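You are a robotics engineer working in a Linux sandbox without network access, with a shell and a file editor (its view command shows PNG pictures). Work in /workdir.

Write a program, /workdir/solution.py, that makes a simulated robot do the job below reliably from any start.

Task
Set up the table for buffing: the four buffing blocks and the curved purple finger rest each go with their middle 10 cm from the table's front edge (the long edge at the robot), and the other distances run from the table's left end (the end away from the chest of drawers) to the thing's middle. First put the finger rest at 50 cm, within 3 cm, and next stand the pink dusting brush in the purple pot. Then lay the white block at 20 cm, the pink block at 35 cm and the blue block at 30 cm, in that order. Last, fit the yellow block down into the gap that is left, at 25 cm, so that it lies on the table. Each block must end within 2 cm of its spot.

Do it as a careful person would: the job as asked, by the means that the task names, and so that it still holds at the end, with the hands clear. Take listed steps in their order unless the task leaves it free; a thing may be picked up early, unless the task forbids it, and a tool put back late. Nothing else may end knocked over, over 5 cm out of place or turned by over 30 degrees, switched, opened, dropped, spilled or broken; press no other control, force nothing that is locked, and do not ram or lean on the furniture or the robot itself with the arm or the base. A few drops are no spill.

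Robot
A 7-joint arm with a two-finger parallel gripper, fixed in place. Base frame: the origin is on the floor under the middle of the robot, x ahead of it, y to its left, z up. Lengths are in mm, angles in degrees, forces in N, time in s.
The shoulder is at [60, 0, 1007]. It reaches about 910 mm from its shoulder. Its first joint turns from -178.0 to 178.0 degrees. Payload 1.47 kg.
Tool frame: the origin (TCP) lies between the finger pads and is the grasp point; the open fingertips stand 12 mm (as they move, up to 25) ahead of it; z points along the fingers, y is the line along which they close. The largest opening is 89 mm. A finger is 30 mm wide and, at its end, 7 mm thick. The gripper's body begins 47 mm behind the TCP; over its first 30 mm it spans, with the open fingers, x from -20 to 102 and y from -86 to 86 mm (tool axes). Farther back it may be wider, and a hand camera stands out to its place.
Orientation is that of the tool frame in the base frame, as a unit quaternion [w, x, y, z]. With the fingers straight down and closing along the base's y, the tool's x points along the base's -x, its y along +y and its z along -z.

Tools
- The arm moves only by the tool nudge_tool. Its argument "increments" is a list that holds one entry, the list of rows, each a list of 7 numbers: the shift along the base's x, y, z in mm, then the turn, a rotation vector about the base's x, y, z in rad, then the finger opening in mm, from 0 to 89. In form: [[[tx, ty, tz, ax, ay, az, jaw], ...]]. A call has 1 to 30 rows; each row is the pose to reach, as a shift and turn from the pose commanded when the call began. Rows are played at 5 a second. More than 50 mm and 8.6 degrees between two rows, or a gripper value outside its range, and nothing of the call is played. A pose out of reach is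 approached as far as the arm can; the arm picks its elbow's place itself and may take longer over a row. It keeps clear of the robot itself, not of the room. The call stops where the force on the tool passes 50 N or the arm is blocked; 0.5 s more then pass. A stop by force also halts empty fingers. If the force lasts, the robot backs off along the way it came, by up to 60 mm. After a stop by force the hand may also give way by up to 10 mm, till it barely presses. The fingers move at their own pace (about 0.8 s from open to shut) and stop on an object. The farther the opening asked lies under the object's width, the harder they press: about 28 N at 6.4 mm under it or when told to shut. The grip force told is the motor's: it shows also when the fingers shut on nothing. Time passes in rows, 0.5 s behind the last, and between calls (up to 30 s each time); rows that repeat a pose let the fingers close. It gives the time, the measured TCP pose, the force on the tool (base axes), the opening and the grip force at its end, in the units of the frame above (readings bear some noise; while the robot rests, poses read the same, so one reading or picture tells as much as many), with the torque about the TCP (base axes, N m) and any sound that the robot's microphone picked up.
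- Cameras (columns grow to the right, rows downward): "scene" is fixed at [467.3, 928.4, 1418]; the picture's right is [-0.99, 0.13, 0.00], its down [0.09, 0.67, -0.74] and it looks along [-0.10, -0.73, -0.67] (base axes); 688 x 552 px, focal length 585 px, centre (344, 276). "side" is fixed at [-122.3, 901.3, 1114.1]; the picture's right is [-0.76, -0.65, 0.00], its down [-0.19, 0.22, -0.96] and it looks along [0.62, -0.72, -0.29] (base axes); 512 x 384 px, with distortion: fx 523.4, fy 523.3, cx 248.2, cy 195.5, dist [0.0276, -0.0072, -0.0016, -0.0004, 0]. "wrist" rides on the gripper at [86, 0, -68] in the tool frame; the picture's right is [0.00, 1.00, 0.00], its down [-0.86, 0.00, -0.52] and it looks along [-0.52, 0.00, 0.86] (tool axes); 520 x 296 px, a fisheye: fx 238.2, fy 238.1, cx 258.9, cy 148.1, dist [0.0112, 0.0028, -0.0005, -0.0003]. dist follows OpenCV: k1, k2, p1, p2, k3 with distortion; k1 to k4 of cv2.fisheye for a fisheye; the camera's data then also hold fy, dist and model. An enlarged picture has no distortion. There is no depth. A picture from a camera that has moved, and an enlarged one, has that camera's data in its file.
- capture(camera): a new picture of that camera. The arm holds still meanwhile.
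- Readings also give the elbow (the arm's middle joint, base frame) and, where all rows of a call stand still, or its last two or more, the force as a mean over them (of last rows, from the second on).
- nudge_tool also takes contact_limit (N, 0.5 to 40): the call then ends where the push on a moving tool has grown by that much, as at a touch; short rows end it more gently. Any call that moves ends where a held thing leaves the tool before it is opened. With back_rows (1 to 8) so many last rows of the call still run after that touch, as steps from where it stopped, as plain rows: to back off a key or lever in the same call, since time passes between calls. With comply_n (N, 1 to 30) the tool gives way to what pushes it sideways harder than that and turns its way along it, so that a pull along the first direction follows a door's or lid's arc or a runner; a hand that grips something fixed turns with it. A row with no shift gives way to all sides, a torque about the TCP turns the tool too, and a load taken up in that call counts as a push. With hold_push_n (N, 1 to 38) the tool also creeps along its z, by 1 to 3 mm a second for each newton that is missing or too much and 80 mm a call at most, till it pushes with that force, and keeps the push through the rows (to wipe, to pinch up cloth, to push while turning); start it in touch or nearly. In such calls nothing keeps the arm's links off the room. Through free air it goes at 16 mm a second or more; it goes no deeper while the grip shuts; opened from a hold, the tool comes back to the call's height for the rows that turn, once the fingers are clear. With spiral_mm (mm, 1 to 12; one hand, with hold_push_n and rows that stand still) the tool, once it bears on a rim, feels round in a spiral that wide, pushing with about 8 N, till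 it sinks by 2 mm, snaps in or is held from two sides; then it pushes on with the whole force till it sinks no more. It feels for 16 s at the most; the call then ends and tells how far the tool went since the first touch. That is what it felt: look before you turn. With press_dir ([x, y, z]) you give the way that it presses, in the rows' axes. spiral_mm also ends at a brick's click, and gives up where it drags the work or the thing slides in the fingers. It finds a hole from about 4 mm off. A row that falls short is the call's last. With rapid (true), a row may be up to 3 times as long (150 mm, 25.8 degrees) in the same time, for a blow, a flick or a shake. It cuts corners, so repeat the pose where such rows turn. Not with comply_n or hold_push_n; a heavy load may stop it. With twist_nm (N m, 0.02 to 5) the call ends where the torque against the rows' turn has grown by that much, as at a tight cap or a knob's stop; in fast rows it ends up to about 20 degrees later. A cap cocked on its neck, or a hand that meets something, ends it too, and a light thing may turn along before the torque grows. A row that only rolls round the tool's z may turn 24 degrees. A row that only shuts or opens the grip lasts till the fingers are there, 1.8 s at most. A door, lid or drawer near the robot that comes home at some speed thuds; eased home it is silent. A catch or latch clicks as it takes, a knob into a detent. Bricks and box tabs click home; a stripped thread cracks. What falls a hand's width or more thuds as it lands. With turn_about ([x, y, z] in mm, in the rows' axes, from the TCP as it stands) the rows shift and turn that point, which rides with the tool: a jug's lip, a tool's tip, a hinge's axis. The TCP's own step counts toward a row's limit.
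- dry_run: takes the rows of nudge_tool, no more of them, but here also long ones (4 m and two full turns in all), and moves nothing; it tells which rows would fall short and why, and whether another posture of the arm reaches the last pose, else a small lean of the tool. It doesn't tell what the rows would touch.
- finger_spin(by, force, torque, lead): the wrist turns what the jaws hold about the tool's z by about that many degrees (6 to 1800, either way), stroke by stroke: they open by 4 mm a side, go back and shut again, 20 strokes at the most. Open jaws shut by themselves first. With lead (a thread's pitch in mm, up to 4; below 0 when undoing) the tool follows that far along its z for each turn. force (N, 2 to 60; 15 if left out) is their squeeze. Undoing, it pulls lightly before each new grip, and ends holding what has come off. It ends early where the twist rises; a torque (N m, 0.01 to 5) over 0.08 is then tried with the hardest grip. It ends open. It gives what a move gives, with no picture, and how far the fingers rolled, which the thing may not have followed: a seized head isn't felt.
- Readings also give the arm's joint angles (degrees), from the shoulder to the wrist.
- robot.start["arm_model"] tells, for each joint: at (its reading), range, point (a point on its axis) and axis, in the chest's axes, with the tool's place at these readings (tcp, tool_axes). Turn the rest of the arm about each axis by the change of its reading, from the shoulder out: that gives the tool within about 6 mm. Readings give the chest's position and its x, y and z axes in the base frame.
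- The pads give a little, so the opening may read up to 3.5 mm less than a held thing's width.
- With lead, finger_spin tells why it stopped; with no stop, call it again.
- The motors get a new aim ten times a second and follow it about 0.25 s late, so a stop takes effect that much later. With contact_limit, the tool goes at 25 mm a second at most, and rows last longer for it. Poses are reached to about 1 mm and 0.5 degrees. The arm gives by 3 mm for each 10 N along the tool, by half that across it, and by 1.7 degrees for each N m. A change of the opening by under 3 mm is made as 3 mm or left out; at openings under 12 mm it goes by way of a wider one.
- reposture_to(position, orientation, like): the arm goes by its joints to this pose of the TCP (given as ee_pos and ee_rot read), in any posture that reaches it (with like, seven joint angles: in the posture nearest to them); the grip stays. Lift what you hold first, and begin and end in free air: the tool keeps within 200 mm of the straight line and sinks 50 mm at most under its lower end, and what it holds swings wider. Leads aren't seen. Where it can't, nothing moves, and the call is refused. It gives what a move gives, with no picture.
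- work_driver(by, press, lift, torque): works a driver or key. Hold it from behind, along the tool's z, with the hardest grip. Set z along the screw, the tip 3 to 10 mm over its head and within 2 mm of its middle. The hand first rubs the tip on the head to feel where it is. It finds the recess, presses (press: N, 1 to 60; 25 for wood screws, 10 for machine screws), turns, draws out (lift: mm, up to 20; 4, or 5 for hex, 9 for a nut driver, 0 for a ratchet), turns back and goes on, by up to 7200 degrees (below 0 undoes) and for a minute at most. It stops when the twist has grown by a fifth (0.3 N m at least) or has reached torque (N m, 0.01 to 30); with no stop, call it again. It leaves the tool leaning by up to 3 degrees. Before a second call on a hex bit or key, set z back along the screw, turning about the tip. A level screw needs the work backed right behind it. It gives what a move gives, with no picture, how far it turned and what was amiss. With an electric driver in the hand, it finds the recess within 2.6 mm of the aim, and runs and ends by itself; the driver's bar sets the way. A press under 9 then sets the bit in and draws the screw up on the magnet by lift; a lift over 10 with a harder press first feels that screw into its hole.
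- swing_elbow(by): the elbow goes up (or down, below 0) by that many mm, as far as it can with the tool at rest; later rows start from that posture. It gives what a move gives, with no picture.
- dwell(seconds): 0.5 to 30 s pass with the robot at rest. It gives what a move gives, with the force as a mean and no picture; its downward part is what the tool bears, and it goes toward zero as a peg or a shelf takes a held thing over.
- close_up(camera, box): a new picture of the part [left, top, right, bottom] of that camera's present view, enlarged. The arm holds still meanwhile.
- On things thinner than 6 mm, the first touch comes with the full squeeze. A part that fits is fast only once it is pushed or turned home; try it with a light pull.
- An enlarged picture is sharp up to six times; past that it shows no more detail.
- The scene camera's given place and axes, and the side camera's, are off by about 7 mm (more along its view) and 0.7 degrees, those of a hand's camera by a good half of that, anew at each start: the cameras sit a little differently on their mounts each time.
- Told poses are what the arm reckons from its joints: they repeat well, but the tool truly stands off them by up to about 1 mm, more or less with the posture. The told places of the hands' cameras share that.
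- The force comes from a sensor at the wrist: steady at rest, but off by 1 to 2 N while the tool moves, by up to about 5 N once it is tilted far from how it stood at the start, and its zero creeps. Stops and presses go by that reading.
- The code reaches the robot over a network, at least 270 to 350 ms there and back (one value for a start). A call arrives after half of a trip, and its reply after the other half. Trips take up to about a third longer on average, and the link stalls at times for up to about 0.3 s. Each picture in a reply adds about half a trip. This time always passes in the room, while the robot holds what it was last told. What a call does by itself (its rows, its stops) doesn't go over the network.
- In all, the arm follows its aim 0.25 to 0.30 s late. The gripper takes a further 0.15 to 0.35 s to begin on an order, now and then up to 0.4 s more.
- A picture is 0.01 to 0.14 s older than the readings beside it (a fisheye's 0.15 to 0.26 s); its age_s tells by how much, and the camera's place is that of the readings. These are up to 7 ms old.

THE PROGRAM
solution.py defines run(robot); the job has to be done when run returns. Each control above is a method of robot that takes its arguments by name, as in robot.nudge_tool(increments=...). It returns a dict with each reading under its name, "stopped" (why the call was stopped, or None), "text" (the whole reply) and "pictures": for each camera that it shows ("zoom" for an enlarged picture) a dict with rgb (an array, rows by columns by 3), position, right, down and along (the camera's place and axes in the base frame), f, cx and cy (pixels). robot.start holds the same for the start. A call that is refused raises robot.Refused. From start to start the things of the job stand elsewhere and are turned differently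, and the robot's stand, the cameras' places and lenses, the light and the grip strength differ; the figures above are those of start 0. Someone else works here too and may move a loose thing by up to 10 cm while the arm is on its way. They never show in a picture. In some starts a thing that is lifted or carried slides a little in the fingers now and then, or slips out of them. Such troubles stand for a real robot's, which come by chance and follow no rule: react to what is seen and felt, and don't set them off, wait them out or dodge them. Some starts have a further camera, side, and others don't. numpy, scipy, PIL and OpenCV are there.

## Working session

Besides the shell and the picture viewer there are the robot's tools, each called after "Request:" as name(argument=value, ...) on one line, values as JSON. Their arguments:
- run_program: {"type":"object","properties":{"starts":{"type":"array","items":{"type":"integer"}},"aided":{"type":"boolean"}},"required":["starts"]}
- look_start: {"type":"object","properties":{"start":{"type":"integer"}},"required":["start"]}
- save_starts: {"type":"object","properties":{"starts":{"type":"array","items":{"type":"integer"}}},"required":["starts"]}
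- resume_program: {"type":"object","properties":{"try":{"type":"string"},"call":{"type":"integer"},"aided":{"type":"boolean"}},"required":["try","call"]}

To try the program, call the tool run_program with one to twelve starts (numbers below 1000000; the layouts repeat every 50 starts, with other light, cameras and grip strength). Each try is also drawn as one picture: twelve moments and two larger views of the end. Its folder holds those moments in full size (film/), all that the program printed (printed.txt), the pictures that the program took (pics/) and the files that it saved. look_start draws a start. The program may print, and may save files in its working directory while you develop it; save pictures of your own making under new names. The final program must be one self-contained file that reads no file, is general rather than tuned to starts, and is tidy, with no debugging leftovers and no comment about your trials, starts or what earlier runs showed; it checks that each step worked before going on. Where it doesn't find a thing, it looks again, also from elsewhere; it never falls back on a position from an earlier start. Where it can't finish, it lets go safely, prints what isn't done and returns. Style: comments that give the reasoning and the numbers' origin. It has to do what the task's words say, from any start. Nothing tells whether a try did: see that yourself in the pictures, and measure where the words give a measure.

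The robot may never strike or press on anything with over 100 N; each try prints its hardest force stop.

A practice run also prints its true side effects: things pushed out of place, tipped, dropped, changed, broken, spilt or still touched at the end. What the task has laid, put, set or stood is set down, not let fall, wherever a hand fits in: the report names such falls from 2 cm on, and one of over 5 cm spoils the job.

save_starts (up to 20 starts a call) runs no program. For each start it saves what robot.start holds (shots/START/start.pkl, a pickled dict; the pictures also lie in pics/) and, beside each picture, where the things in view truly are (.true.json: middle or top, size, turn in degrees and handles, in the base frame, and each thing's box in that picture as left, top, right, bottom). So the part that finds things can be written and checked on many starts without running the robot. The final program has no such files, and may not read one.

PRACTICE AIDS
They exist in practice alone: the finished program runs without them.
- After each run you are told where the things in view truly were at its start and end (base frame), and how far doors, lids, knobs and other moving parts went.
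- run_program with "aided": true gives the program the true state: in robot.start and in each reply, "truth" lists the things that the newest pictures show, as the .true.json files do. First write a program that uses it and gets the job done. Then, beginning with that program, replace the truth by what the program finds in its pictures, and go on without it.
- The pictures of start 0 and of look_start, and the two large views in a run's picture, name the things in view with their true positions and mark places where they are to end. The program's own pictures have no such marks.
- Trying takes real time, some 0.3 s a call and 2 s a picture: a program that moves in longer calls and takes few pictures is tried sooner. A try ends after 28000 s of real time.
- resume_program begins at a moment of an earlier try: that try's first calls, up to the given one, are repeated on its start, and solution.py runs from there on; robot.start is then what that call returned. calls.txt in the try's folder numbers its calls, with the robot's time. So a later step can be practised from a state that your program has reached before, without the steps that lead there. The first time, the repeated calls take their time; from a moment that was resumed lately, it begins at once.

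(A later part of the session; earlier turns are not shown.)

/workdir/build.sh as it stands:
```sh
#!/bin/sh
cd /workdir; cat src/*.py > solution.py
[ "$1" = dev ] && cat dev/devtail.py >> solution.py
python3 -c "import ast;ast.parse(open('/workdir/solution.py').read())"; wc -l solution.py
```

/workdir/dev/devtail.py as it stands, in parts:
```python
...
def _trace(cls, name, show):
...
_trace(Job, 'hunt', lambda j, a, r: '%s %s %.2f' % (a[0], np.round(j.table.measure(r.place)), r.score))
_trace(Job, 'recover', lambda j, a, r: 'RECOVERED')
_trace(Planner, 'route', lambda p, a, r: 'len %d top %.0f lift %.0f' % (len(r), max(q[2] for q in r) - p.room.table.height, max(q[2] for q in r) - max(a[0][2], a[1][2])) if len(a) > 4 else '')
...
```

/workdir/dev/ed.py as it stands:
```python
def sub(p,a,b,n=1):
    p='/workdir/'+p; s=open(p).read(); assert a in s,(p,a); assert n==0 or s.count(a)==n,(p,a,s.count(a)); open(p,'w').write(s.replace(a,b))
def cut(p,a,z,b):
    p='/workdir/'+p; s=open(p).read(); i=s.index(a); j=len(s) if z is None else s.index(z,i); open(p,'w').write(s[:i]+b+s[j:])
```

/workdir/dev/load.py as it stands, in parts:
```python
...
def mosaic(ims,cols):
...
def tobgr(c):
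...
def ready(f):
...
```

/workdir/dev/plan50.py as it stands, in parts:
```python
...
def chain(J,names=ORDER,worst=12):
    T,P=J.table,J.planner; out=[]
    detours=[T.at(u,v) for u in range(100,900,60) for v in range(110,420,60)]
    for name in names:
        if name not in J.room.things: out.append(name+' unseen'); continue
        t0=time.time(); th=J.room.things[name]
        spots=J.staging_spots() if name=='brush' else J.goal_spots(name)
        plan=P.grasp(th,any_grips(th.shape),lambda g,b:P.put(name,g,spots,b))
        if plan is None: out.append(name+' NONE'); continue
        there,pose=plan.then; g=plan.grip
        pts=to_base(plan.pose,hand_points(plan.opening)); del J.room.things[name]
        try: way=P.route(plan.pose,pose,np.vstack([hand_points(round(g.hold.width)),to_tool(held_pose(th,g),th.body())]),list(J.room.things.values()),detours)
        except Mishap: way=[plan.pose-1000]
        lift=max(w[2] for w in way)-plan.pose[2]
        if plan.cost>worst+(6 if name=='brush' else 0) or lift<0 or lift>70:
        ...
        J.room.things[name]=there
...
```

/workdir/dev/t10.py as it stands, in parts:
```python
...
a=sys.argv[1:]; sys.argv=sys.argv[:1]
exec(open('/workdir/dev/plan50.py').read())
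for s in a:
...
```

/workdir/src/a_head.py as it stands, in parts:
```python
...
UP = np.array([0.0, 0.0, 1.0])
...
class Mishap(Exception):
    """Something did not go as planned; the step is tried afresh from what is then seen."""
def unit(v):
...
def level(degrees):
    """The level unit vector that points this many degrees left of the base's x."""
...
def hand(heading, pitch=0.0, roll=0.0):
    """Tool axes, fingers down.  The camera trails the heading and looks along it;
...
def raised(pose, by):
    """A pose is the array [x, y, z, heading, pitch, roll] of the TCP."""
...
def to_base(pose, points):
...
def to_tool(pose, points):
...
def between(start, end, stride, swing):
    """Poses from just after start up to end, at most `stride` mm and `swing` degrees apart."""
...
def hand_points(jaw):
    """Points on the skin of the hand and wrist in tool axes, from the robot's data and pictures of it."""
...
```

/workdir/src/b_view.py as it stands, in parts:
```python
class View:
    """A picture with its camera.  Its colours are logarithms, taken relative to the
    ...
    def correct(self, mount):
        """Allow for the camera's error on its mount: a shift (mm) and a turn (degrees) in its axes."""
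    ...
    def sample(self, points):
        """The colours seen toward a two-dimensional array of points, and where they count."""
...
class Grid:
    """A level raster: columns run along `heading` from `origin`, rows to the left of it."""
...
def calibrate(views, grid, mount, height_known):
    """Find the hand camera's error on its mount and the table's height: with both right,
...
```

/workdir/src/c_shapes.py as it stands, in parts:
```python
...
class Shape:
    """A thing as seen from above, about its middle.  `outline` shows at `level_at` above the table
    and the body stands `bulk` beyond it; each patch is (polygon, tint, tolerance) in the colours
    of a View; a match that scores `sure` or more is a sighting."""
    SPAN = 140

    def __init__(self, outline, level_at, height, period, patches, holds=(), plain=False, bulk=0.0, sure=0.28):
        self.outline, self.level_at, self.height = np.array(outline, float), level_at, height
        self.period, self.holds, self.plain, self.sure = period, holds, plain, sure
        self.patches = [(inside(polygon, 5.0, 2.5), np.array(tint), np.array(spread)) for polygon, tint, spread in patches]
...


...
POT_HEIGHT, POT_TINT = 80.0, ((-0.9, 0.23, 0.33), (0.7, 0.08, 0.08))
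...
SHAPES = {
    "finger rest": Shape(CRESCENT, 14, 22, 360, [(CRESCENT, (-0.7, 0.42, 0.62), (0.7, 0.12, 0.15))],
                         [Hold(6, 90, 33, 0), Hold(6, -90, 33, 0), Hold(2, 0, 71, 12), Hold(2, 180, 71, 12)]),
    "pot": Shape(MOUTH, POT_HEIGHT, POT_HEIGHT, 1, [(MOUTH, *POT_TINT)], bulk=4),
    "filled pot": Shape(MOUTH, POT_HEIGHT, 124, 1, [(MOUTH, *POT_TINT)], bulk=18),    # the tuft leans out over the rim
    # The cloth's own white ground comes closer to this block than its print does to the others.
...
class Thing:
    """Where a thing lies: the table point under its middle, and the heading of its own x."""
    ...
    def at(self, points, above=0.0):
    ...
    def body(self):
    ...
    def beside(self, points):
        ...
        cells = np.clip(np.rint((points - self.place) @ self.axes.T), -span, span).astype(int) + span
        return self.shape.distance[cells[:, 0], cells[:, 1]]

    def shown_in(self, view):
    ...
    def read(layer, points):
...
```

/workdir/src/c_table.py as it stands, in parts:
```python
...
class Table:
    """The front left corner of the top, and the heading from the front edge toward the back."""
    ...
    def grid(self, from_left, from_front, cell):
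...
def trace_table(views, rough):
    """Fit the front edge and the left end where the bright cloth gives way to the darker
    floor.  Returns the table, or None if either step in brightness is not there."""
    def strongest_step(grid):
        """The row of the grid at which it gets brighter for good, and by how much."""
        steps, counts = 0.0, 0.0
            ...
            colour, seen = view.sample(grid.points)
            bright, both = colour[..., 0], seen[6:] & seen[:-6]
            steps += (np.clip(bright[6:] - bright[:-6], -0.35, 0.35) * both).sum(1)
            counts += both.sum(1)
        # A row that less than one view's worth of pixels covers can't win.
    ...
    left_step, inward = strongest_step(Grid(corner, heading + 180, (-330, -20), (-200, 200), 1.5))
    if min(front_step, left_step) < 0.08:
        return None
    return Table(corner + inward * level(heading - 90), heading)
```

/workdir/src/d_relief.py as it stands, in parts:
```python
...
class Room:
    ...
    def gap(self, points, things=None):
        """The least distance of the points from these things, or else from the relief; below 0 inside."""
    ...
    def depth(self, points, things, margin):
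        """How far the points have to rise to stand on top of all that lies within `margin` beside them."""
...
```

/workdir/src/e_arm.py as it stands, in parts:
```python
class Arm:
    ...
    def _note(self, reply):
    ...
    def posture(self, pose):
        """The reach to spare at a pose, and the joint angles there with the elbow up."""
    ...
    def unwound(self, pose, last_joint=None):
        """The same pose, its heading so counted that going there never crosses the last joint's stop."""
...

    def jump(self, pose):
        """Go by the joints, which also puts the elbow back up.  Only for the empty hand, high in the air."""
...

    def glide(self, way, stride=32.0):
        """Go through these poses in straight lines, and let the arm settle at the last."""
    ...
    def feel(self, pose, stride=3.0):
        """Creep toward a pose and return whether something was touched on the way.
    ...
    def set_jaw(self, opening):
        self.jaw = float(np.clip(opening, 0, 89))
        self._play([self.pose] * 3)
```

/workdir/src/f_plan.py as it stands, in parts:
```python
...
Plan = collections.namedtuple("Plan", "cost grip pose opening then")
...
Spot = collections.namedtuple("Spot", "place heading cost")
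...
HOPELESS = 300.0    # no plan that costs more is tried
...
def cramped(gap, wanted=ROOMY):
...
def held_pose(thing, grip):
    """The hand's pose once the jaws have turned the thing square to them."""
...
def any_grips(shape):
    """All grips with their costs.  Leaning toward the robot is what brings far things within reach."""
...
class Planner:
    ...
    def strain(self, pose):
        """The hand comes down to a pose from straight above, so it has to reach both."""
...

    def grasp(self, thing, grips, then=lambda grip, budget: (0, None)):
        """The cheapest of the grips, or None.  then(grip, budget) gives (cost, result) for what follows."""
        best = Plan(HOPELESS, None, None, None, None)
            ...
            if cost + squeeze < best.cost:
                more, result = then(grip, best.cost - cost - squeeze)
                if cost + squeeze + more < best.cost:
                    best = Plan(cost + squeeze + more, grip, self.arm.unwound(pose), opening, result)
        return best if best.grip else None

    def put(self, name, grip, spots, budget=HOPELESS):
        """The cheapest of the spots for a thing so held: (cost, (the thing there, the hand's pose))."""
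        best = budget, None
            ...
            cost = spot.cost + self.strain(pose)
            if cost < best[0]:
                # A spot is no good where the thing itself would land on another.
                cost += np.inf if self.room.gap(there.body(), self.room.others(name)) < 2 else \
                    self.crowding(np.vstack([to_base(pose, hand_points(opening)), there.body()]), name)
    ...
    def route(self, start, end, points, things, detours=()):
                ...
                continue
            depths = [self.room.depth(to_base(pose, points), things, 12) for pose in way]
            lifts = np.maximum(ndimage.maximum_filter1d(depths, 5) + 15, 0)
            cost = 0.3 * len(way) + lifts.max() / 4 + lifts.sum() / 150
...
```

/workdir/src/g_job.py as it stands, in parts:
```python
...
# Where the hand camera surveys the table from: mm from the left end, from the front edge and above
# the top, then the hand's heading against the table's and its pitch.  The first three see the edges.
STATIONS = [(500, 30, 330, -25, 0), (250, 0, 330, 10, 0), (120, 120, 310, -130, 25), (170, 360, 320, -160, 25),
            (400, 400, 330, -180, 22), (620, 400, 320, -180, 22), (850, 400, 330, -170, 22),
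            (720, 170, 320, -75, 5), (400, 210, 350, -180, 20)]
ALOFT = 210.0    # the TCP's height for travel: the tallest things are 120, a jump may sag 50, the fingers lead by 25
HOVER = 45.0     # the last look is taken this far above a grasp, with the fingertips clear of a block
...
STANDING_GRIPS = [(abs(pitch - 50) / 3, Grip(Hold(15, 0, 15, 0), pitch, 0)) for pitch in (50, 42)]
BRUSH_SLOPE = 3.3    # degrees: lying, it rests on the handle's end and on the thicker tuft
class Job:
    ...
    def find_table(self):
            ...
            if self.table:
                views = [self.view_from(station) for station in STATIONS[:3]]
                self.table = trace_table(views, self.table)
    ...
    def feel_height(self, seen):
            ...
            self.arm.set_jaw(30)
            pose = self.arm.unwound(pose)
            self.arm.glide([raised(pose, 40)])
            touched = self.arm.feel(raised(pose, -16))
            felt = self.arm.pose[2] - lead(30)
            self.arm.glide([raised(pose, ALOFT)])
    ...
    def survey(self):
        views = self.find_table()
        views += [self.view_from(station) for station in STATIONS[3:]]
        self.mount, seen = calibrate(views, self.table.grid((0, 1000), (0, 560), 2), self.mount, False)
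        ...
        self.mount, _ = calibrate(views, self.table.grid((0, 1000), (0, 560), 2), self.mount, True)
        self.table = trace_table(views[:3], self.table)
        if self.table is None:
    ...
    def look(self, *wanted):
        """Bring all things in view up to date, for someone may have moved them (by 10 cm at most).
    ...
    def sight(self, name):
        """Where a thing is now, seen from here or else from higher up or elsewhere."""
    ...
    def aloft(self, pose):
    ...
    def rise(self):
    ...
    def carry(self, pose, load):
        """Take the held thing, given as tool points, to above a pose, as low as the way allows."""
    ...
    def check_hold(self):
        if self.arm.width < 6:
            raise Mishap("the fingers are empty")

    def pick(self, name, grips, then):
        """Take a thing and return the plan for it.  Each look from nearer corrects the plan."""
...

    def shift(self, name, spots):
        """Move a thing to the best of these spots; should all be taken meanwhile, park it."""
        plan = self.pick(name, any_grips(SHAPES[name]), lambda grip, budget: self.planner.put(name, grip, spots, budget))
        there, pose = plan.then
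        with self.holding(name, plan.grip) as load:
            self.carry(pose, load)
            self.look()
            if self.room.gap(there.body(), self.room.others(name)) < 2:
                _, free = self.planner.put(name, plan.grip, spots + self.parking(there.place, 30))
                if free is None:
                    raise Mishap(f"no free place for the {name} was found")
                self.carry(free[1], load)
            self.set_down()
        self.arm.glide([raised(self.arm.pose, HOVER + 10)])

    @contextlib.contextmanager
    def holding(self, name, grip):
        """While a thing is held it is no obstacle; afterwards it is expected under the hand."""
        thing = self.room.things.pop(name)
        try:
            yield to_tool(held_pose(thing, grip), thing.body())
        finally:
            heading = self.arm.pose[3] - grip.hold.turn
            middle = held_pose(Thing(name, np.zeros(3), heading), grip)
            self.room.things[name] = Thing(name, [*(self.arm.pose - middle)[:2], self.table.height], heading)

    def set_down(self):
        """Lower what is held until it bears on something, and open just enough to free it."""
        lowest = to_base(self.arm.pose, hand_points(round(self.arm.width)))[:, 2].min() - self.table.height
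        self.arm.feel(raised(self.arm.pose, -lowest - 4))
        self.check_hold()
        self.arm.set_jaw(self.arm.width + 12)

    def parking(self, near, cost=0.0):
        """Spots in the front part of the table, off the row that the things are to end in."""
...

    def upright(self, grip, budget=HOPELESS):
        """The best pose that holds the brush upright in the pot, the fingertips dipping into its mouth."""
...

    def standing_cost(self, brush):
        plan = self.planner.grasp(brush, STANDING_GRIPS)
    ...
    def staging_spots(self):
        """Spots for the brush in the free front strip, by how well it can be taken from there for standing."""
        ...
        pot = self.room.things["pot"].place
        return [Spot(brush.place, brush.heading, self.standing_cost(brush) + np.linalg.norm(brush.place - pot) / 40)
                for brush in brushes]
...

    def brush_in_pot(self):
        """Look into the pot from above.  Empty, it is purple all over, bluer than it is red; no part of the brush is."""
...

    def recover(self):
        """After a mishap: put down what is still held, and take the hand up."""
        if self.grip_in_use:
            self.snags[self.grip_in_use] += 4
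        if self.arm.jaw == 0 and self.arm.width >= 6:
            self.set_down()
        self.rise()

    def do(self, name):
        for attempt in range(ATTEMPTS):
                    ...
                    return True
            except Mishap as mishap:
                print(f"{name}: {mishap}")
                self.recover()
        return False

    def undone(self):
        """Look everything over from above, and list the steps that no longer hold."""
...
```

```bash
cd /workdir && cat > /tmp/e1.py <<'EOF'
exec(open('/workdir/dev/ed.py').read())
f='src/f_plan.py'
sub(f,'''    def grasp(self, thing, grips, then=lambda grip, budget: (0, None)):
        """The cheapest of the grips, or None.  then(grip, budget) gives (cost, result) for what follows."""''',
'''    def passable(self, start, end):
        """Whether the arm can go straight from pose to pose; a leaning hand that swings round may straighten the wrist."""
        return all(self.arm.strain(raised(pose, 30)) < np.inf for pose in between(start, end, 30, 8))

    def grasp(self, thing, grips, then=lambda grip, pose, budget: (0, None)):
        """The cheapest of the grips, or None.  then(grip, pose, budget) gives (cost, result) for what follows."""''')
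sub(f,'''                more, result = then(grip, best.cost - cost - squeeze)
                if cost + squeeze + more < best.cost:
                    best = Plan(cost + squeeze + more, grip, self.arm.unwound(pose), opening, result)''',
'''                pose = self.arm.unwound(pose)
                more, result = then(grip, pose, best.cost - cost - squeeze)
                if cost + squeeze + more < best.cost:
                    best = Plan(cost + squeeze + more, grip, pose, opening, result)''')
sub(f,'''    def put(self, name, grip, spots, budget=HOPELESS):
        """The cheapest of the spots for a thing so held: (cost, (the thing there, the hand's pose))."""''',
'''    def put(self, name, spots, grip, start, budget=HOPELESS):
        """The cheapest of the spots for a thing so held at `start`: (cost, (the thing there, the hand's pose))."""''')
sub(f,'''            if cost < best[0]:
                best = cost, (there, self.arm.unwound(pose))
''','''            if cost < best[0] and self.passable(start, self.arm.unwound(pose)):
                best = cost, (there, self.arm.unwound(pose))
''')
sub(f,'''            depths = [self.room.depth(to_base(pose, points), things, 12) for pose in way]
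''','''            # The ends were chosen with what room there is, so the margin grows only away from them.
            margins = [min(12, 3 + min(math.dist(pose[:2], start[:2]), math.dist(pose[:2], end[:2])) / 4) for pose in way]
            depths = [self.room.depth(to_base(pose, points), things, margin) for pose, margin in zip(way, margins)]
''')
f='src/e_arm.py'
cut(f,'    def jump(self, pose):','    def glide(','''    def _call(self, control, **arguments):
        try:
            return self._note(control(**arguments))
        except self.robot.Refused as refusal:
            raise Mishap(f"the arm refused a move: {refusal}") from refusal

    def jump(self, pose):
        """Go by the joints, which also puts the elbow back up.  Only for the empty hand, high in the air."""
        x, y, z, w = Rotation.from_matrix(hand(*pose[3:])).as_quat().tolist()
        stopped = self._call(self.robot.reposture_to, position=pose[:3].tolist(), orientation=[w, x, y, z],
                             like=self.posture(pose)[1].tolist())
        if stopped:
            raise Mishap(stopped)

    def _play(self, poses, **guards):
        rows = [[*(pose - self.pose)[:3], *Rotation.from_matrix(hand(*pose[3:]) @ self.axes.T).as_rotvec(), self.jaw]
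                for pose in poses]
        return self._call(self.robot.nudge_tool, increments=[np.array(rows).tolist()], **guards)

''')
sub(f,'''        self._play([self.pose] * 3)
''','''        self._play([self.pose] * 3)

    def is_holding(self):
        """The thinnest thing, the brush, reads 12 mm or more between shut jaws."""
        return self.jaw == 0 and self.width > 6
''')
f='src/g_job.py'
sub(f,'''        if self.arm.width < 6:
            raise Mishap("the fingers are empty")''','''        if not self.arm.is_holding():
            raise Mishap("the fingers are empty")''')
cut(f,'    def shift(self, name, spots):','    def set_down(self):','''    def shift(self, name, spots):
        """Move a thing to the best of these spots; should all be taken meanwhile, park it."""
        plan = self.pick(name, any_grips(SHAPES[name]), functools.partial(self.planner.put, name, spots))
        there, pose = plan.then
        with self.holding(name, plan) as load:
            self.carry(pose, load)
            self.look()
            if self.room.gap(there.body(), self.room.others(name)) < 2:
                _, free = self.planner.put(name, spots + self.parking(there.place, 30), plan.grip, pose)
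                if free is None:
                    raise Mishap(f"no free place for the {name} was found")
                self.carry(free[1], load)
            self.set_down()
        self.arm.glide([raised(self.arm.pose, HOVER + 10)])

    @contextlib.contextmanager
    def holding(self, name, plan):
        """While a thing is held it is no obstacle; afterwards it is expected under the hand.
        If it is still held after a mishap, it goes back to where it was taken from."""
        thing = self.room.things.pop(name)
        load = to_tool(held_pose(thing, plan.grip), thing.body())
        try:
            yield load
        except Mishap:
            if self.arm.is_holding():
                self.carry(plan.pose, load)
                self.set_down()
            raise
        finally:
            heading = self.arm.pose[3] - plan.grip.hold.turn
            middle = held_pose(Thing(name, np.zeros(3), heading), plan.grip)
            self.room.things[name] = Thing(name, [*(self.arm.pose - middle)[:2], self.table.height], heading)

''')
cut(f,'    def upright(self, grip','    def standing_cost(','''    def upright(self, grip, start, budget=HOPELESS):
        """The best pose that holds the brush upright over the middle of the pot, the fingertips dipping into its mouth."""
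        brush, pot = Thing("brush", np.zeros(3), 0.0), self.room.things["pot"]
        tip = to_tool(held_pose(brush, grip), brush.at((-57, 0), 6.5))
        best = np.inf, None
        for heading in range(0, 360, 10):
            pose = np.array([0, 0, 0, heading, grip.pitch + BRUSH_SLOPE - 90, 0])
            fingertip = to_base(pose, hand_points(15))[:, 2].min()
            pose[:3] = pot.place - to_base(pose, tip) * [1, 1, 0] + (POT_HEIGHT - 9 - fingertip) * UP
            cost = self.planner.strain(pose)
            if cost < min(best[0], budget):
                pose, points = self.arm.unwound(pose), to_base(pose, hand_points(30))
                others = [thing for thing in self.room.others("pot") if thing.name != "brush"]
                cost += cramped(self.room.gap(points, others), 20) + cramped(self.room.gap(points), 12) / 2
                cost += abs(pose[3] - start[3]) / 200
                best = min(best, (cost, pose), key=lambda option: option[0])
        return best

''')
cut(f,'        return [Spot(brush.place, brush.heading, self.standing_cost','    def brush_in_pot(','''        return [Spot(brush.place, brush.heading, min(self.standing_cost(brush), 60) + np.linalg.norm(brush.place - pot) / 40)
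                for brush in brushes]

    def stand_brush(self):
        # Far out, the hand can only lean toward the robot; so the brush is first laid down within easy reach.
        for _ in range(3):
            if self.standing_cost(self.room.things["brush"]) < 25:
                break
            self.shift("brush", self.staging_spots())
            self.sight("brush")
        plan = self.pick("brush", STANDING_GRIPS, self.upright)
        with self.holding("brush", plan) as load:
            # Should it slide in the fingers, its end hangs lower; 15 mm are allowed for that.
            load = np.vstack([load, load + 15 * unit(load.mean(0) - to_tool(plan.pose, plan.pose[:3]))])
            pose = plan.then
            for _ in range(4):
                self.carry(pose, load)
                seen = self.look("pot")
                before, (_, pose) = pose, self.upright(plan.grip, pose)
                if pose is None:
                    raise Mishap("the pot is out of reach")
                if seen and np.abs(pose - before).max() < 12:
                    break
            else:
                raise Mishap("the pot was not found")
            self.arm.glide([raised(pose, self.arm.pose[2] - pose[2])])
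            # Once the handle is in, the hand moves on by 8 mm, which keeps the fingers off the near rim.
            if self.arm.feel(pose + [*8 * level(pose[3]), 0, 0, 0]) and self.arm.pose[2] > pose[2] + 25:
                raise Mishap("the brush did not go into the pot")
            self.check_hold()
            self.arm.set_jaw(30)    # lets the tuft (25 mm) pass, and still fits into the mouth
            self.arm.glide([self.arm.pose + [*(-50 * self.arm.axes[:, 2]), 0, 0, 0]], 10)
            self.arm.glide([raised(self.arm.pose, 40)])
        return self.brush_in_pot()

''')
sub(f,'''            load = np.vstack([load, load + 15 * unit(load.mean(0) - to_tool(plan.pose, plan.pose[:3]))])
            pose = plan.then
''','''            pose = plan.then
            load = np.vstack([load, load - 15 * UP @ hand(*pose[3:])])
''')
cut(f,'    def recover(self):','    def do(self','''    def let_go(self):
        """Put down what is still held, and take the hand up: if no way over things is found, straight up."""
        with contextlib.suppress(Mishap):
            if self.arm.is_holding():
                self.set_down()
        try:
            self.rise()
        except Mishap:
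            self.arm.glide([self.aloft(self.arm.pose)])

''')
sub(f,'''                self.recover()
''','''                self.snags[self.grip_in_use] += 4
                self.let_go()
''')
sub(f,'''    except Mishap as mishap:
        print(f"Giving up: {mishap}")
''','''    except Mishap as mishap:
        print(f"Giving up: {mishap}")
        with contextlib.suppress(Mishap):
            if job.room:
                job.let_go()
''')
sub('dev/devtail.py',"_trace(Job, 'recover'","_trace(Job, 'let_go'")
sub('dev/plan50.py',"lambda g,b:P.put(name,g,spots,b)","functools.partial(P.put,name,spots)")
EOF
python3 /tmp/e1.py && ./build.sh dev && (OMP_NUM_THREADS=1 python3 dev/plan50.py $(seq 0 24) > /tmp/p1.txt 2>&1 & OMP_NUM_THREADS=1 python3 dev/plan50.py $(seq 25 49) > /tmp/p2.txt 2>&1; wait; cat /tmp/p1.txt /tmp/p2.txt)
```

```text
1330 solution.py
1 brush c30 al-12 tn180 p22 s-16 op52 gap5 clut19 spare15 ->[380. 130.] h150 lift55 n23 2s
8 brush c20 al10 tn180 p37 s-8 op47 gap6 clut33 spare24 ->[380. 130.] h150 lift55 n23 2s
11 brush c68 al-47 tn180 p49 s8 op30 gap-2 clut-8 spare14 ->[380. 130.] h150 lift95 n18 2s
15 brush c24 al-12 tn0 p-24 s-16 op52 gap6 clut9 spare20 ->[380. 130.] h150 lift56 n23 2s
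21 brush c25 al0 tn0 p-12 s-8 op47 gap6 clut28 spare12 ->[380. 130.] h150 lift95 n20 2s
23 brush c25 al0 tn180 p12 s-24 op58 gap11 clut-4 spare20 ->[380. 130.] h150 lift95 n20 2s
27 brush c36 al0 tn180 p22 s-24 op58 gap5 clut14 spare10 ->[380. 130.] h150 lift95 n20 2s | white block c17 al-18 tn180 p55 s16 op62 gap124 clut51 spare19 ->[200. 100.] h0 lift15 n11 0s
32 brush c24 al0 tn0 p-24 s-16 op52 gap8 clut20 spare13 ->[380. 130.] h120 lift56 n23 2s | white block c12 al0 tn180 p55 s8 op57 gap107 clut62 spare16 ->[200. 100.] h0 lift15 n10 0s
35 blue block c19 al-18 tn0 p0 s0 op34 gap4 clut121 spare208 ->[300. 100.] h-180 lift40 n32 2s
36 blue block c17 al0 tn0 p-24 s0 op34 gap4 clut104 spare132 ->[300. 100.] h0 lift139 n11 2s
42 finger rest c13 al6 tn-90 p12 s0 op59 gap83 clut-2 spare287 ->[500. 100.] h-136 lift18 n23 1s
```

```bash
cd /workdir && cat > /tmp/e2.py <<'EOF'
exec(open('/workdir/dev/ed.py').read())
f='src/c_shapes.py'
sub(f,'''    and the body stands `bulk` beyond it; each patch is (polygon, tint, tolerance) in the colours
    of a View; a match that scores `sure` or more is a sighting."""''','''    and the body stands `bulk` beyond it, its upper half `flare` more; each patch is (polygon, tint,
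    tolerance) in the colours of a View; a match that scores `sure` or more is a sighting."""''')
sub(f,'''plain=False, bulk=0.0, sure=0.28):
        self.outline, self.level_at, self.height = np.array(outline, float), level_at, height
''','''plain=False, bulk=0, flare=0, sure=0.28):
        self.outline, self.level_at, self.height, self.flare = np.array(outline, float), level_at, height, flare
''')
sub(f,"bulk=18),    # the tuft","bulk=4, flare=14),    # the tuft")
sub(f,'''        return self.shape.distance[cells[:, 0], cells[:, 1]]
''','''        upper = points[:, 2] > self.place[2] + self.shape.height / 2
        return self.shape.distance[cells[:, 0], cells[:, 1]] - self.shape.flare * upper
''')
EOF
python3 /tmp/e2.py && ./build.sh dev && OMP_NUM_THREADS=1 python3 dev/plan50.py 35 36 3
```

```text
1331 solution.py
35 blue block c19 al-18 tn0 p0 s0 op34 gap4 clut121 spare208 ->[300. 100.] h-180 lift40 n32 2s
36 blue block c17 al0 tn0 p-24 s0 op34 gap4 clut104 spare132 ->[300. 100.] h0 lift40 n11 1s
```

Request:
run_program(starts=[161,136], aided=true)

```text
start 161: the program ran to its end; ended at 319 s after 137 calls; force stops 0; side effects: none; picture: runs/012_start161/film.png
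truly, at the start (base frame, mm): glitter finger rest middle [569.0, 181.0, 771.0], turned -71.0 degrees; table front strip top [375.0, 100.0, 760.0], turned -90.0 degrees; dusting brush middle [712.0, 502.0, 770.0], turned 83.0 degrees; brush pot middle [636.0, 453.0, 800.0], turned -111.0 degrees; buffing block middle [452.0, 678.0, 772.0], turned 0.0 degrees; buffing block middle [462.0, 270.0, 772.0], turned 0.0 degrees; buffing block middle [499.0, 427.0, 772.0], turned 0.0 degrees; buffing block middle [456.0, 554.0, 772.0], turned 0.0 degrees; emery board middle [380.0, -50.0, 762.0], turned -90.0 degrees; gold-stand nail tip middle [536.0, -116.0, 796.0], turned -28.0 degrees; silver-stand nail tip middle [529.0, -175.0, 796.0], turned -10.0 degrees; gold tip stand middle [535.0, -115.0, 777.0], turned -28.0 degrees; green-stand nail tip middle [611.0, -146.0, 796.0], turned -20.0 degrees; matte top coat brush cap middle [708.0, 18.0, 808.0], turned -68.0 degrees; silver tip stand middle [528.0, -175.0, 777.0], turned -10.0 degrees; top coat brush cap middle [709.0, 100.0, 809.0], turned -60.0 degrees
truly, at the end (base frame, mm): glitter finger rest middle [340.0, 349.0, 771.0], turned -71.0 degrees; table front strip top [375.0, 100.0, 760.0], turned -90.0 degrees; dusting brush middle [630.0, 468.0, 823.0], turned 127.0 degrees; brush pot middle [636.0, 453.0, 800.0], turned -111.0 degrees; buffing block middle [340.0, 649.0, 772.0], turned 0.0 degrees; buffing block middle [340.0, 499.0, 772.0], turned 0.0 degrees; buffing block middle [341.0, 548.0, 772.0], turned 0.0 degrees; buffing block middle [342.0, 599.0, 772.0], turned 0.0 degrees; sanding bit middle [615.0, 541.0, 783.0], turned to 0.0 degrees (shut 0.0, open 360.0); drill switch middle [615.0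, 632.0, 794.0], slid to -0.0 (shut 0.0, open 8.0); cordless nail drill middle [615.0, 620.0, 783.0], turned -90.0 degrees; drill cradle middle [615.0, 620.0, 771.0], turned -90.0 degrees; lilac powder lid middle [625.0, 325.0, 788.0], turned -75.0 degrees; soak bowl middle [580.0, 775.0, 782.0], turned -90.0 degrees; lilac powder jar middle [625.0, 325.0, 775.0], turned -75.0 degrees
truly, parts that move: sanding bit turns from 0 (shut) to 360 (open) degrees: 0 at the start, 0 to 0 on the way, 0 at the end; drill switch slides from 0 (shut) to 8 (open) mm: -0 at the start, -0 to -0 on the way, -0 at the end; dust collector switch turns from -12 (shut) to 12 (open) degrees: -12 at the start, -12 to -12 on the way, -12 at the end
The table is set up.
clock 318.5 cpu 31

start 136: the program ran to its end; ended at 44 s after 23 calls; force stops 0; side effects: none; picture: runs/012_start136/film.png
truly, at the start (base frame, mm): glitter finger rest middle [558.0, 32.0, 771.0], turned -5.0 degrees; table front strip top [375.0, 100.0, 760.0], turned -90.0 degrees; dusting brush middle [712.0, 502.0, 770.0], turned 83.0 degrees; brush pot middle [554.0, 424.0, 800.0], turned -178.0 degrees; buffing block middle [464.0, 638.0, 772.0], turned 0.0 degrees; buffing block middle [480.0, 238.0, 772.0], turned 0.0 degrees; buffing block middle [498.0, 482.0, 772.0], turned 0.0 degrees; buffing block middle [469.0, 529.0, 772.0], turned 0.0 degrees; lilac powder lid middle [625.0, 325.0, 788.0], turned -75.0 degrees; lilac powder jar middle [625.0, 325.0, 775.0], turned -75.0 degrees; dip base brush cap middle [710.0, 182.0, 809.0], turned -49.0 degrees; dip base bottle middle [704.0, 182.0, 795.0], turned -49.0 degrees; desk lamp head middle [795.0, 257.0, 1230.0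], turned to 0.0 degrees (shut -45.0, open 45.0); white powder lid middle [715.0, 335.0, 788.0], turned -65.0 degrees; top coat brush cap middle [709.0, 100.0, 809.0], turned -60.0 degrees; activator brush cap middle [733.0, 140.0, 809.0], turned -96.0 degrees
truly, at the end (base frame, mm): glitter finger rest middle [558.0, 32.0, 771.0], turned -5.0 degrees; table front strip top [375.0, 100.0, 760.0], turned -90.0 degrees; dusting brush middle [712.0, 502.0, 770.0], turned 83.0 degrees; brush pot middle [554.0, 424.0, 800.0], turned -178.0 degrees; buffing block middle [464.0, 638.0, 772.0], turned 0.0 degrees; buffing block middle [480.0, 238.0, 772.0], turned 0.0 degrees; buffing block middle [498.0, 482.0, 772.0], turned 0.0 degrees; buffing block middle [469.0, 529.0, 772.0], turned 0.0 degrees; lilac powder lid middle [625.0, 325.0, 788.0], turned -75.0 degrees; lilac powder jar middle [625.0, 325.0, 775.0], turned -75.0 degrees; left table drawer middle [446.0, 500.0, 662.0], slid to 0.0 (shut 0.0, open 300.0); sanding bit middle [615.0, 541.0, 783.0], turned to 0.0 degrees (shut 0.0, open 360.0); white powder lid middle [715.0, 335.0, 788.0], turned -65.0 degrees
truly, parts that move: desk lamp head turns from -45 (shut) to 45 (open) degrees: 0 at the start, 0 to 0 on the way, 0 at the end; left table drawer slides from 0 (shut) to 300 (open) mm: 0 at the start, 0 to 0 on the way, 0 at the end; sanding bit turns from 0 (shut) to 360 (open) degrees: 0 at the start, 0 to 0 on the way, 0 at the end; drill switch slides from 0 (shut) to 8 (open) mm: -0 at the start, -0 to -0 on the way, -0 at the end; dust collector switch turns from -12 (shut) to 12 (open) degrees: -12 at the start, -12 to -12 on the way, -12 at the end
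Giving up: the table's edges were not found again
Not done: finger rest, brush, white block, pink block, blue block, yellow block
clock 43.4 cpu 3
```

```bash
cd /workdir && cat runs/012_start136/log.txt | cut -c1-200; python3 dev/show.py 012_start136 2 4 6 8 10 12
```

```text
1 reposture_to {} rows  1.9 [321.6, 280.8, 1021.9] w 88.8 F [0.4, 0.3, 0.0] j [46, -18, 0, 126, 0, 72, -116] elb 1302  
3 reposture_to {} rows  5.4 [257.6, 576.1, 1021.6] w 88.8 F [0.0, 0.0, -0.1] j [72, 28, -1, 71, 0, 82, -127] elb 1242  
5 reposture_to {} rows  10.8 [249.6, 653.7, 971.9] w 88.8 F [-0.3, 0.5, -0.2] j [75, 25, 1, 92, -12, 40, 25] elb 1251  
7 reposture_to {} rows  13.7 [511.5, 604.6, 981.9] w 88.8 F [-0.1, 0.1, -0.2] j [57, 46, 0, 55, -17, 59, 43] elb 1173  
9 reposture_to {} rows  15.8 [585.1, 448.3, 994.5] w 88.8 F [-0.3, -0.1, 0.2] j [45, 32, 0, 74, -18, 59, 52] elb 1228  
11 reposture_to {} rows  18.2 [585.2, 227.9, 985.0] w 88.8 F [0.4, -0.1, -0.4] j [30, 6, -4, 114, -13, 41, 34] elb 1293  
13 reposture_to {} rows  20.9 [586.9, -11.6, 994.6] w 88.8 F [-0.3, 0.3, 0.0] j [-1, -4, -2, 124, 7, 39, -18] elb 1303  
15 reposture_to {} rows  24.2 [430.8, 50.9, 1005.2] w 88.8 F [-0.2, 0.3, -0.1] j [7, -19, -2, 130, 4, 70, -101] elb 1301  
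17 reposture_to {} rows  29.2 [391.0, 448.1, 1016.3] w 88.8 F [-0.3, 0.0, -0.2] j [57, 7, 3, 104, -20, 60, 69] elb 1291  
19 reposture_to {} rows  31.8 [319.0, 346.5, 996.6] w 88.8 F [-0.5, 0.0, -0.3] j [52, -8, 1, 121, 0, 67, 53] elb 1304  
20 nudge_tool {} rows 3 34.1 [319.5, 347.5, 996.4] w 30.0 F [-0.6, 0.1, -0.2] j [52, -8, 1, 121, 0, 67, 53] elb 1304  
21 nudge_tool {} rows 8 36.6 [318.3, 348.2, 826.8] w 30.0 F [-0.5, 0.1, -0.2] j [51, 6, 2, 135, 0, 39, 53] elb 1293  
22 nudge_tool {'contact_limit': 3.0} rows 20 40.7 [319.5, 347.3, 784.9] w 30.0 F [-0.2, 0.2, 0.4] j [51, 12, 2, 136, -1, 32, 55] elb 1283 stopped in row 16: TOUCH 
23 nudge_tool {} rows 9 43.4 [318.6, 347.4, 997.0] w 30.0 F [-0.4, -0.4, -0.4] j [50, -8, 4, 121, 1, 67, 53] elb 1304  
```

View /workdir/v/a.png

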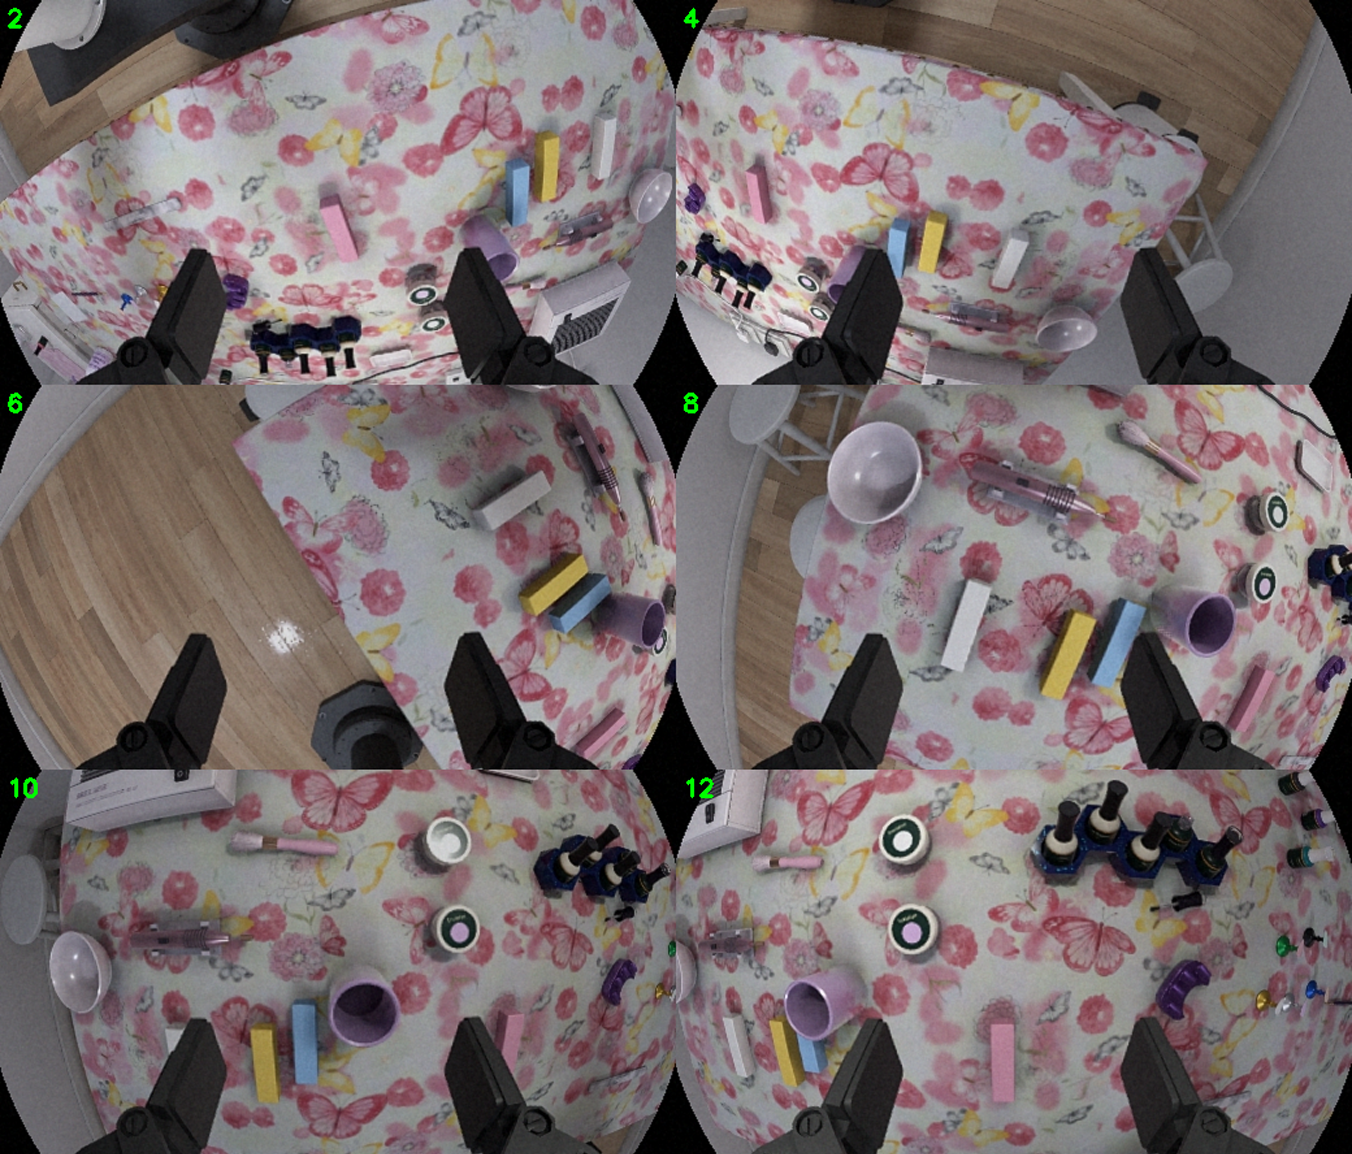

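```bash
cd /workdir && cat > dev/replay.py <<'EOF'
exec(open('/workdir/dev/load.py').read())
class Replay:
    class Refused(Exception): pass
    def __init__(s,run):
        s.start,s.log=pickle.load(open(run+'/rec.pkl','rb')); s.k=0
    def __getattr__(s,name):
        def call(**kw):
            n,k,r=s.log[s.k]; s.k+=1; assert n==name,(n,name); return r
        return call
def true_table(rp):
    for rep in [rp.start]+[l[2] for l in rp.log]:
        for x in rep.get('truth') or []:
            if x['name']=='table front strip':
                yaw=x['yaw']+90; return Table(np.array(x['top'])-135*level(yaw)+750*level(yaw+90),yaw)
def surveyed(run):
    """views calibrated, rough table, true table (cached)"""
    rp=Replay(run); J=Job(rp); views=[]
    for n,k,r in rp.log[:18]:
        if n=='capture': views.append(View(r['pictures']['wrist'],(J.arm.pose[:3],J.arm.axes),J.arm.width))
        else: J.arm._note(r)
    T=true_table(rp); c=run+'/mount.pkl'
    if not os.path.exists(c):
        pickle.dump(calibrate(views,T.grid((0,1000),(0,560),2),np.zeros(6),True)[0],open(c,'wb'))
    m=pickle.load(open(c,'rb'))
    for v in views: v.correct(m)
    return views,T,rp
EOF
cat > dev/t11.py <<'EOF'
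exec(open('/workdir/dev/replay.py').read())
ims=[]
for run in sorted(glob.glob('/workdir/runs/01[012]_*'))[::2]:
    views,T,rp=surveyed(run)
    g=T.grid((-60,60),(0,420),1.0); row=[]
    for v in views[1:5]:
        c,s=v.sample(g.points); im=tobgr(c)*s[...,None]; im=np.ascontiguousarray(im[::-1]); im[::20,60]=(0,255,0); row.append(im)
    ims.append(np.hstack(row))
cv2.imwrite('/workdir/v/a.png',mosaic(ims,3))
EOF
python3 dev/t11.py
```

```text
(no output)
```

View /workdir/v/a.png

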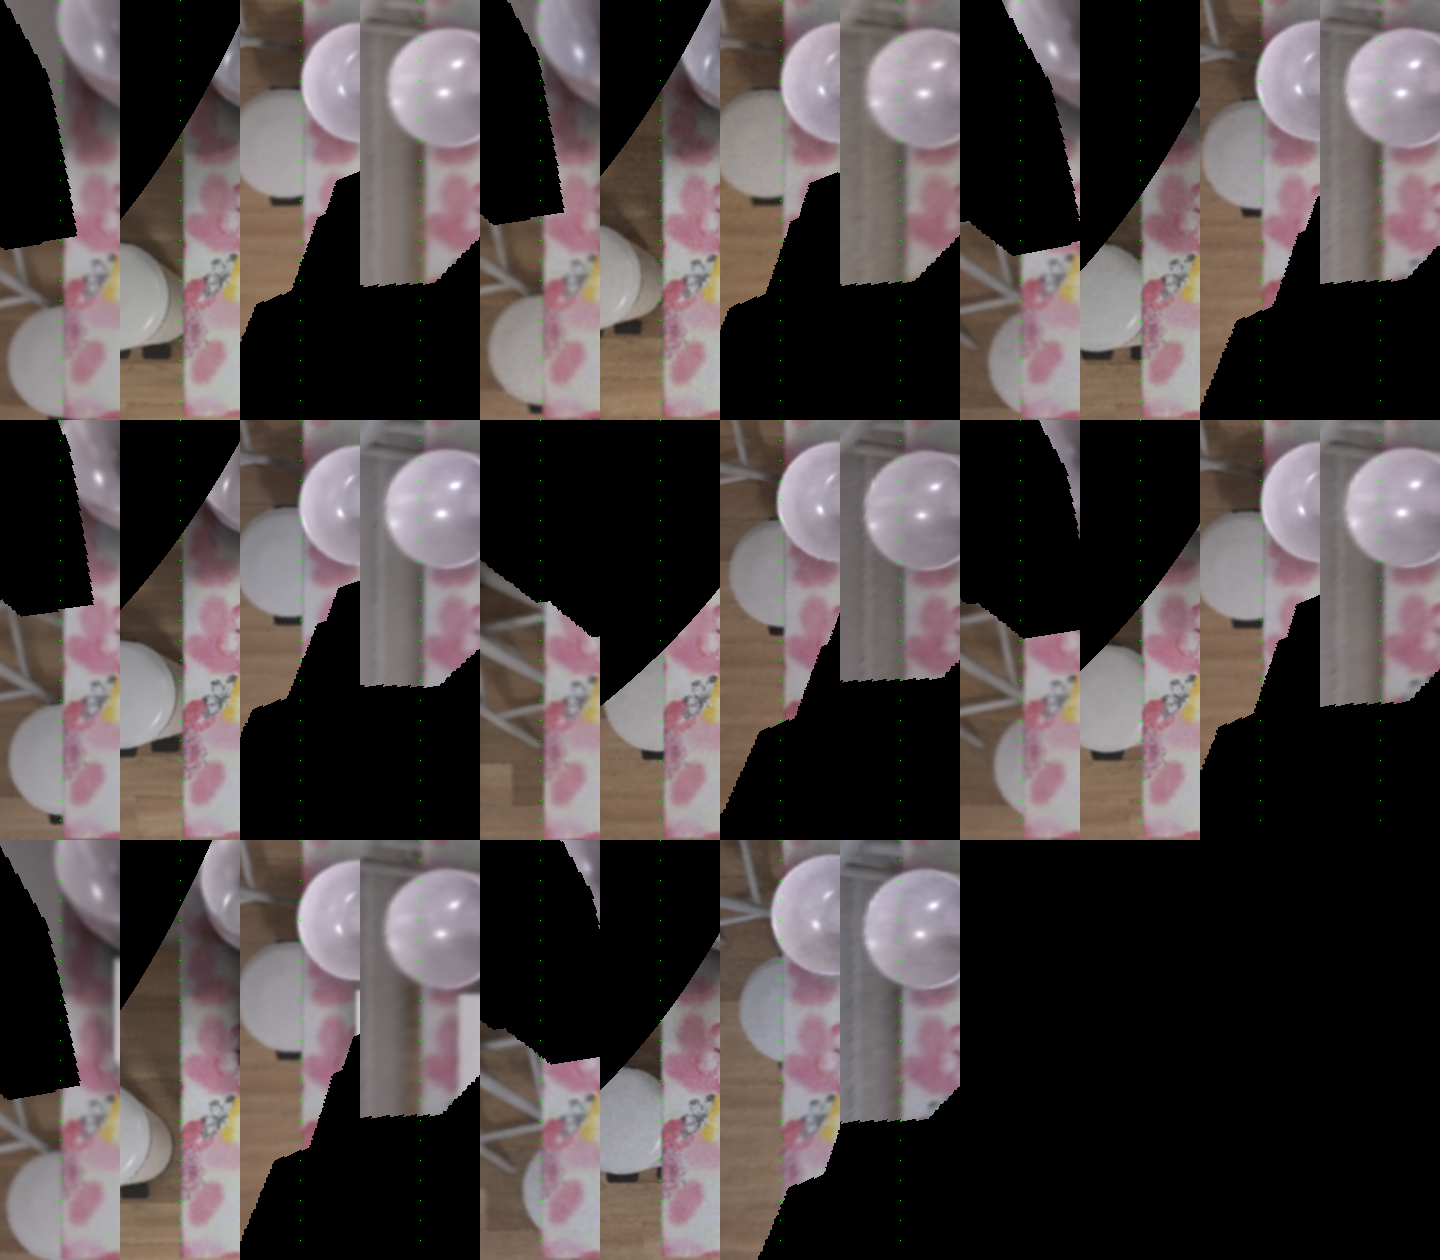

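```bash
cd /workdir && cat > dev/t12.py <<'EOF'
exec(open('/workdir/dev/replay.py').read())
data=[(r[-8:],)+surveyed(r)[:2] for r in sorted(glob.glob('/workdir/runs/01[012]_*'))]
for f in PROBES:
    o,views,T,m=ready(f); data.append((f[-16:-8],views,T))
feats={'bright':lambda d:np.clip(d[...,0],-.35,.35)/.35,
 'b+blue':lambda d:np.clip(d[...,0]+2*d[...,2],-.3,.3)/.3,
 'b+r+2blue':lambda d:np.clip(d[...,0]+d[...,1]+2*d[...,2],-.25,.25)/.25,
 'b+r+3blue':lambda d:np.clip(d[...,0]+.7*d[...,1]+3*d[...,2],-.2,.2)/.2,
 'uns':lambda d:np.minimum(np.linalg.norm(d*[1,1.5,1.5],axis=2)/.2,1)}
def prof(views,grid,f):
    steps=counts=0.
    for v in views:
        c,s=v.sample(grid.points); both=s[6:]&s[:-6]
        steps+=(f(c[6:]-c[:-6])*both).sum(1); counts+=both.sum(1)
    p=ndimage.gaussian_filter1d(steps/np.maximum(counts,grid.shape[1]),1.5); x=grid.low[1]+(np.arange(len(p))+3)*grid.cell
    k=p.argmax(); return x[k],p[k],p[np.abs(x-x[k])>14].max()
for nv in (3,5):
  for name,f in feats.items():
    L=np.array([prof(v[:nv],Grid(T.corner,T.heading+180,(-330,-20),(-200,200),1.5),f) for _,v,T in data])
    F=np.array([prof(v[:nv],Grid(T.at(450,0),T.heading-90,(-350,350),(-120,120),1.5),f) for _,v,T in data])
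    print(nv,name,*['| x %.1f..%.1f peak>=%.2f second<=%.2f ratio>=%.2f'%(A[:,0].min(),A[:,0].max(),A[:,1].min(),A[:,2].max(),(A[:,1]/A[:,2]).min()) for A in (L,F)])
EOF
python3 dev/t12.py
```

```text
3 bright | x -0.5..5.5 peak>=0.21 second<=0.24 ratio>=1.27 | x 0.0..3.0 peak>=0.53 second<=0.27 ratio>=1.96
3 b+blue | x -0.5..5.5 peak>=0.32 second<=0.29 ratio>=2.12 | x -1.5..1.5 peak>=0.78 second<=0.31 ratio>=2.48
3 b+r+2blue | x 1.0..5.5 peak>=0.49 second<=0.29 ratio>=2.32 | x -3.0..1.5 peak>=0.81 second<=0.27 ratio>=2.98
3 b+r+3blue | x 1.0..5.5 peak>=0.50 second<=0.36 ratio>=2.08 | x -3.0..1.5 peak>=0.78 second<=0.33 ratio>=2.42
3 uns | x 1.0..110.5 peak>=0.70 second<=0.77 ratio>=1.04 | x -1.5..1.5 peak>=0.98 second<=0.74 ratio>=1.34
5 bright | x -0.5..4.0 peak>=0.41 second<=0.23 ratio>=2.05 | x 0.0..3.0 peak>=0.53 second<=0.27 ratio>=1.96
5 b+blue | x 1.0..5.5 peak>=0.58 second<=0.21 ratio>=3.05 | x -1.5..1.5 peak>=0.78 second<=0.31 ratio>=2.48
5 b+r+2blue | x 2.5..5.5 peak>=0.72 second<=0.34 ratio>=2.34 | x -3.0..1.5 peak>=0.81 second<=0.27 ratio>=2.98
5 b+r+3blue | x 2.5..5.5 peak>=0.74 second<=0.36 ratio>=2.25 | x -3.0..1.5 peak>=0.78 second<=0.33 ratio>=2.42
5 uns | x 2.5..5.5 peak>=0.81 second<=0.76 ratio>=1.10 | x -1.5..1.5 peak>=0.98 second<=0.74 ratio>=1.34
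```

```bash
cd /workdir && cat > /tmp/e3.py <<'EOF'
exec(open('/workdir/dev/ed.py').read())
f='src/c_table.py'
sub(f,'''    """Fit the front edge and the left end where the bright cloth gives way to the darker
    floor.  Returns the table, or None if either step in brightness is not there."""
    def strongest_step(grid):
        """The row of the grid at which it gets brighter for good, and by how much."""''','''    """Fit the front edge and the left end.  The cloth is brighter and bluer than the floor, and
    pinker than the white furniture there.  Returns the table, or None if either step is not seen."""
    def strongest_step(grid):
        """The share of the grid's best row along which it steps up to the cloth, and where that row lies."""''')
sub(f,'''            bright, both = colour[..., 0], seen[6:] & seen[:-6]
            steps += (np.clip(bright[6:] - bright[:-6], -0.35, 0.35) * both).sum(1)
''','''            cloth, both = colour @ np.float32([4, 4, 8]), seen[6:] & seen[:-6]
            steps += (np.clip(cloth[6:] - cloth[:-6], -1, 1) * both).sum(1)
''')
sub(f,"    if min(front_step, left_step) < 0.08:\n","    if min(front_step, left_step) < 0.35:    # an edge gives 0.5 or more, a row through the print 0.3 at most\n")
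f='src/g_job.py'
sub(f,'''The first three see the edges.
STATIONS = [(500, 30, 330, -25, 0), (250, 0, 330, 10, 0), (120, 120, 310, -130, 25), (170, 360, 320, -160, 25),
            (400, 400, 330, -180, 22), (620, 400, 320, -180, 22), (850, 400, 330, -170, 22),
            (720, 170, 320, -75, 5), (400, 210, 350, -180, 20)]''','''The first four see the edges.
STATIONS = [(500, 30, 330, -25, 0), (250, 0, 330, 10, 0), (130, 130, 320, -95, 38), (120, 120, 310, -130, 25),
            (170, 360, 320, -160, 25), (400, 400, 330, -180, 22), (620, 400, 320, -180, 22),
            (850, 400, 330, -170, 22), (720, 170, 320, -75, 5), (400, 210, 350, -180, 20)]''')
sub(f,"for station in STATIONS[:3]]","for station in STATIONS[:4]]")
sub(f,"for station in STATIONS[3:]]","for station in STATIONS[4:]]")
sub(f,"trace_table(views[:3], self.table)","trace_table(views[:6], self.table)")
EOF
python3 /tmp/e3.py && ./build.sh dev
```

```text
1331 solution.py
```

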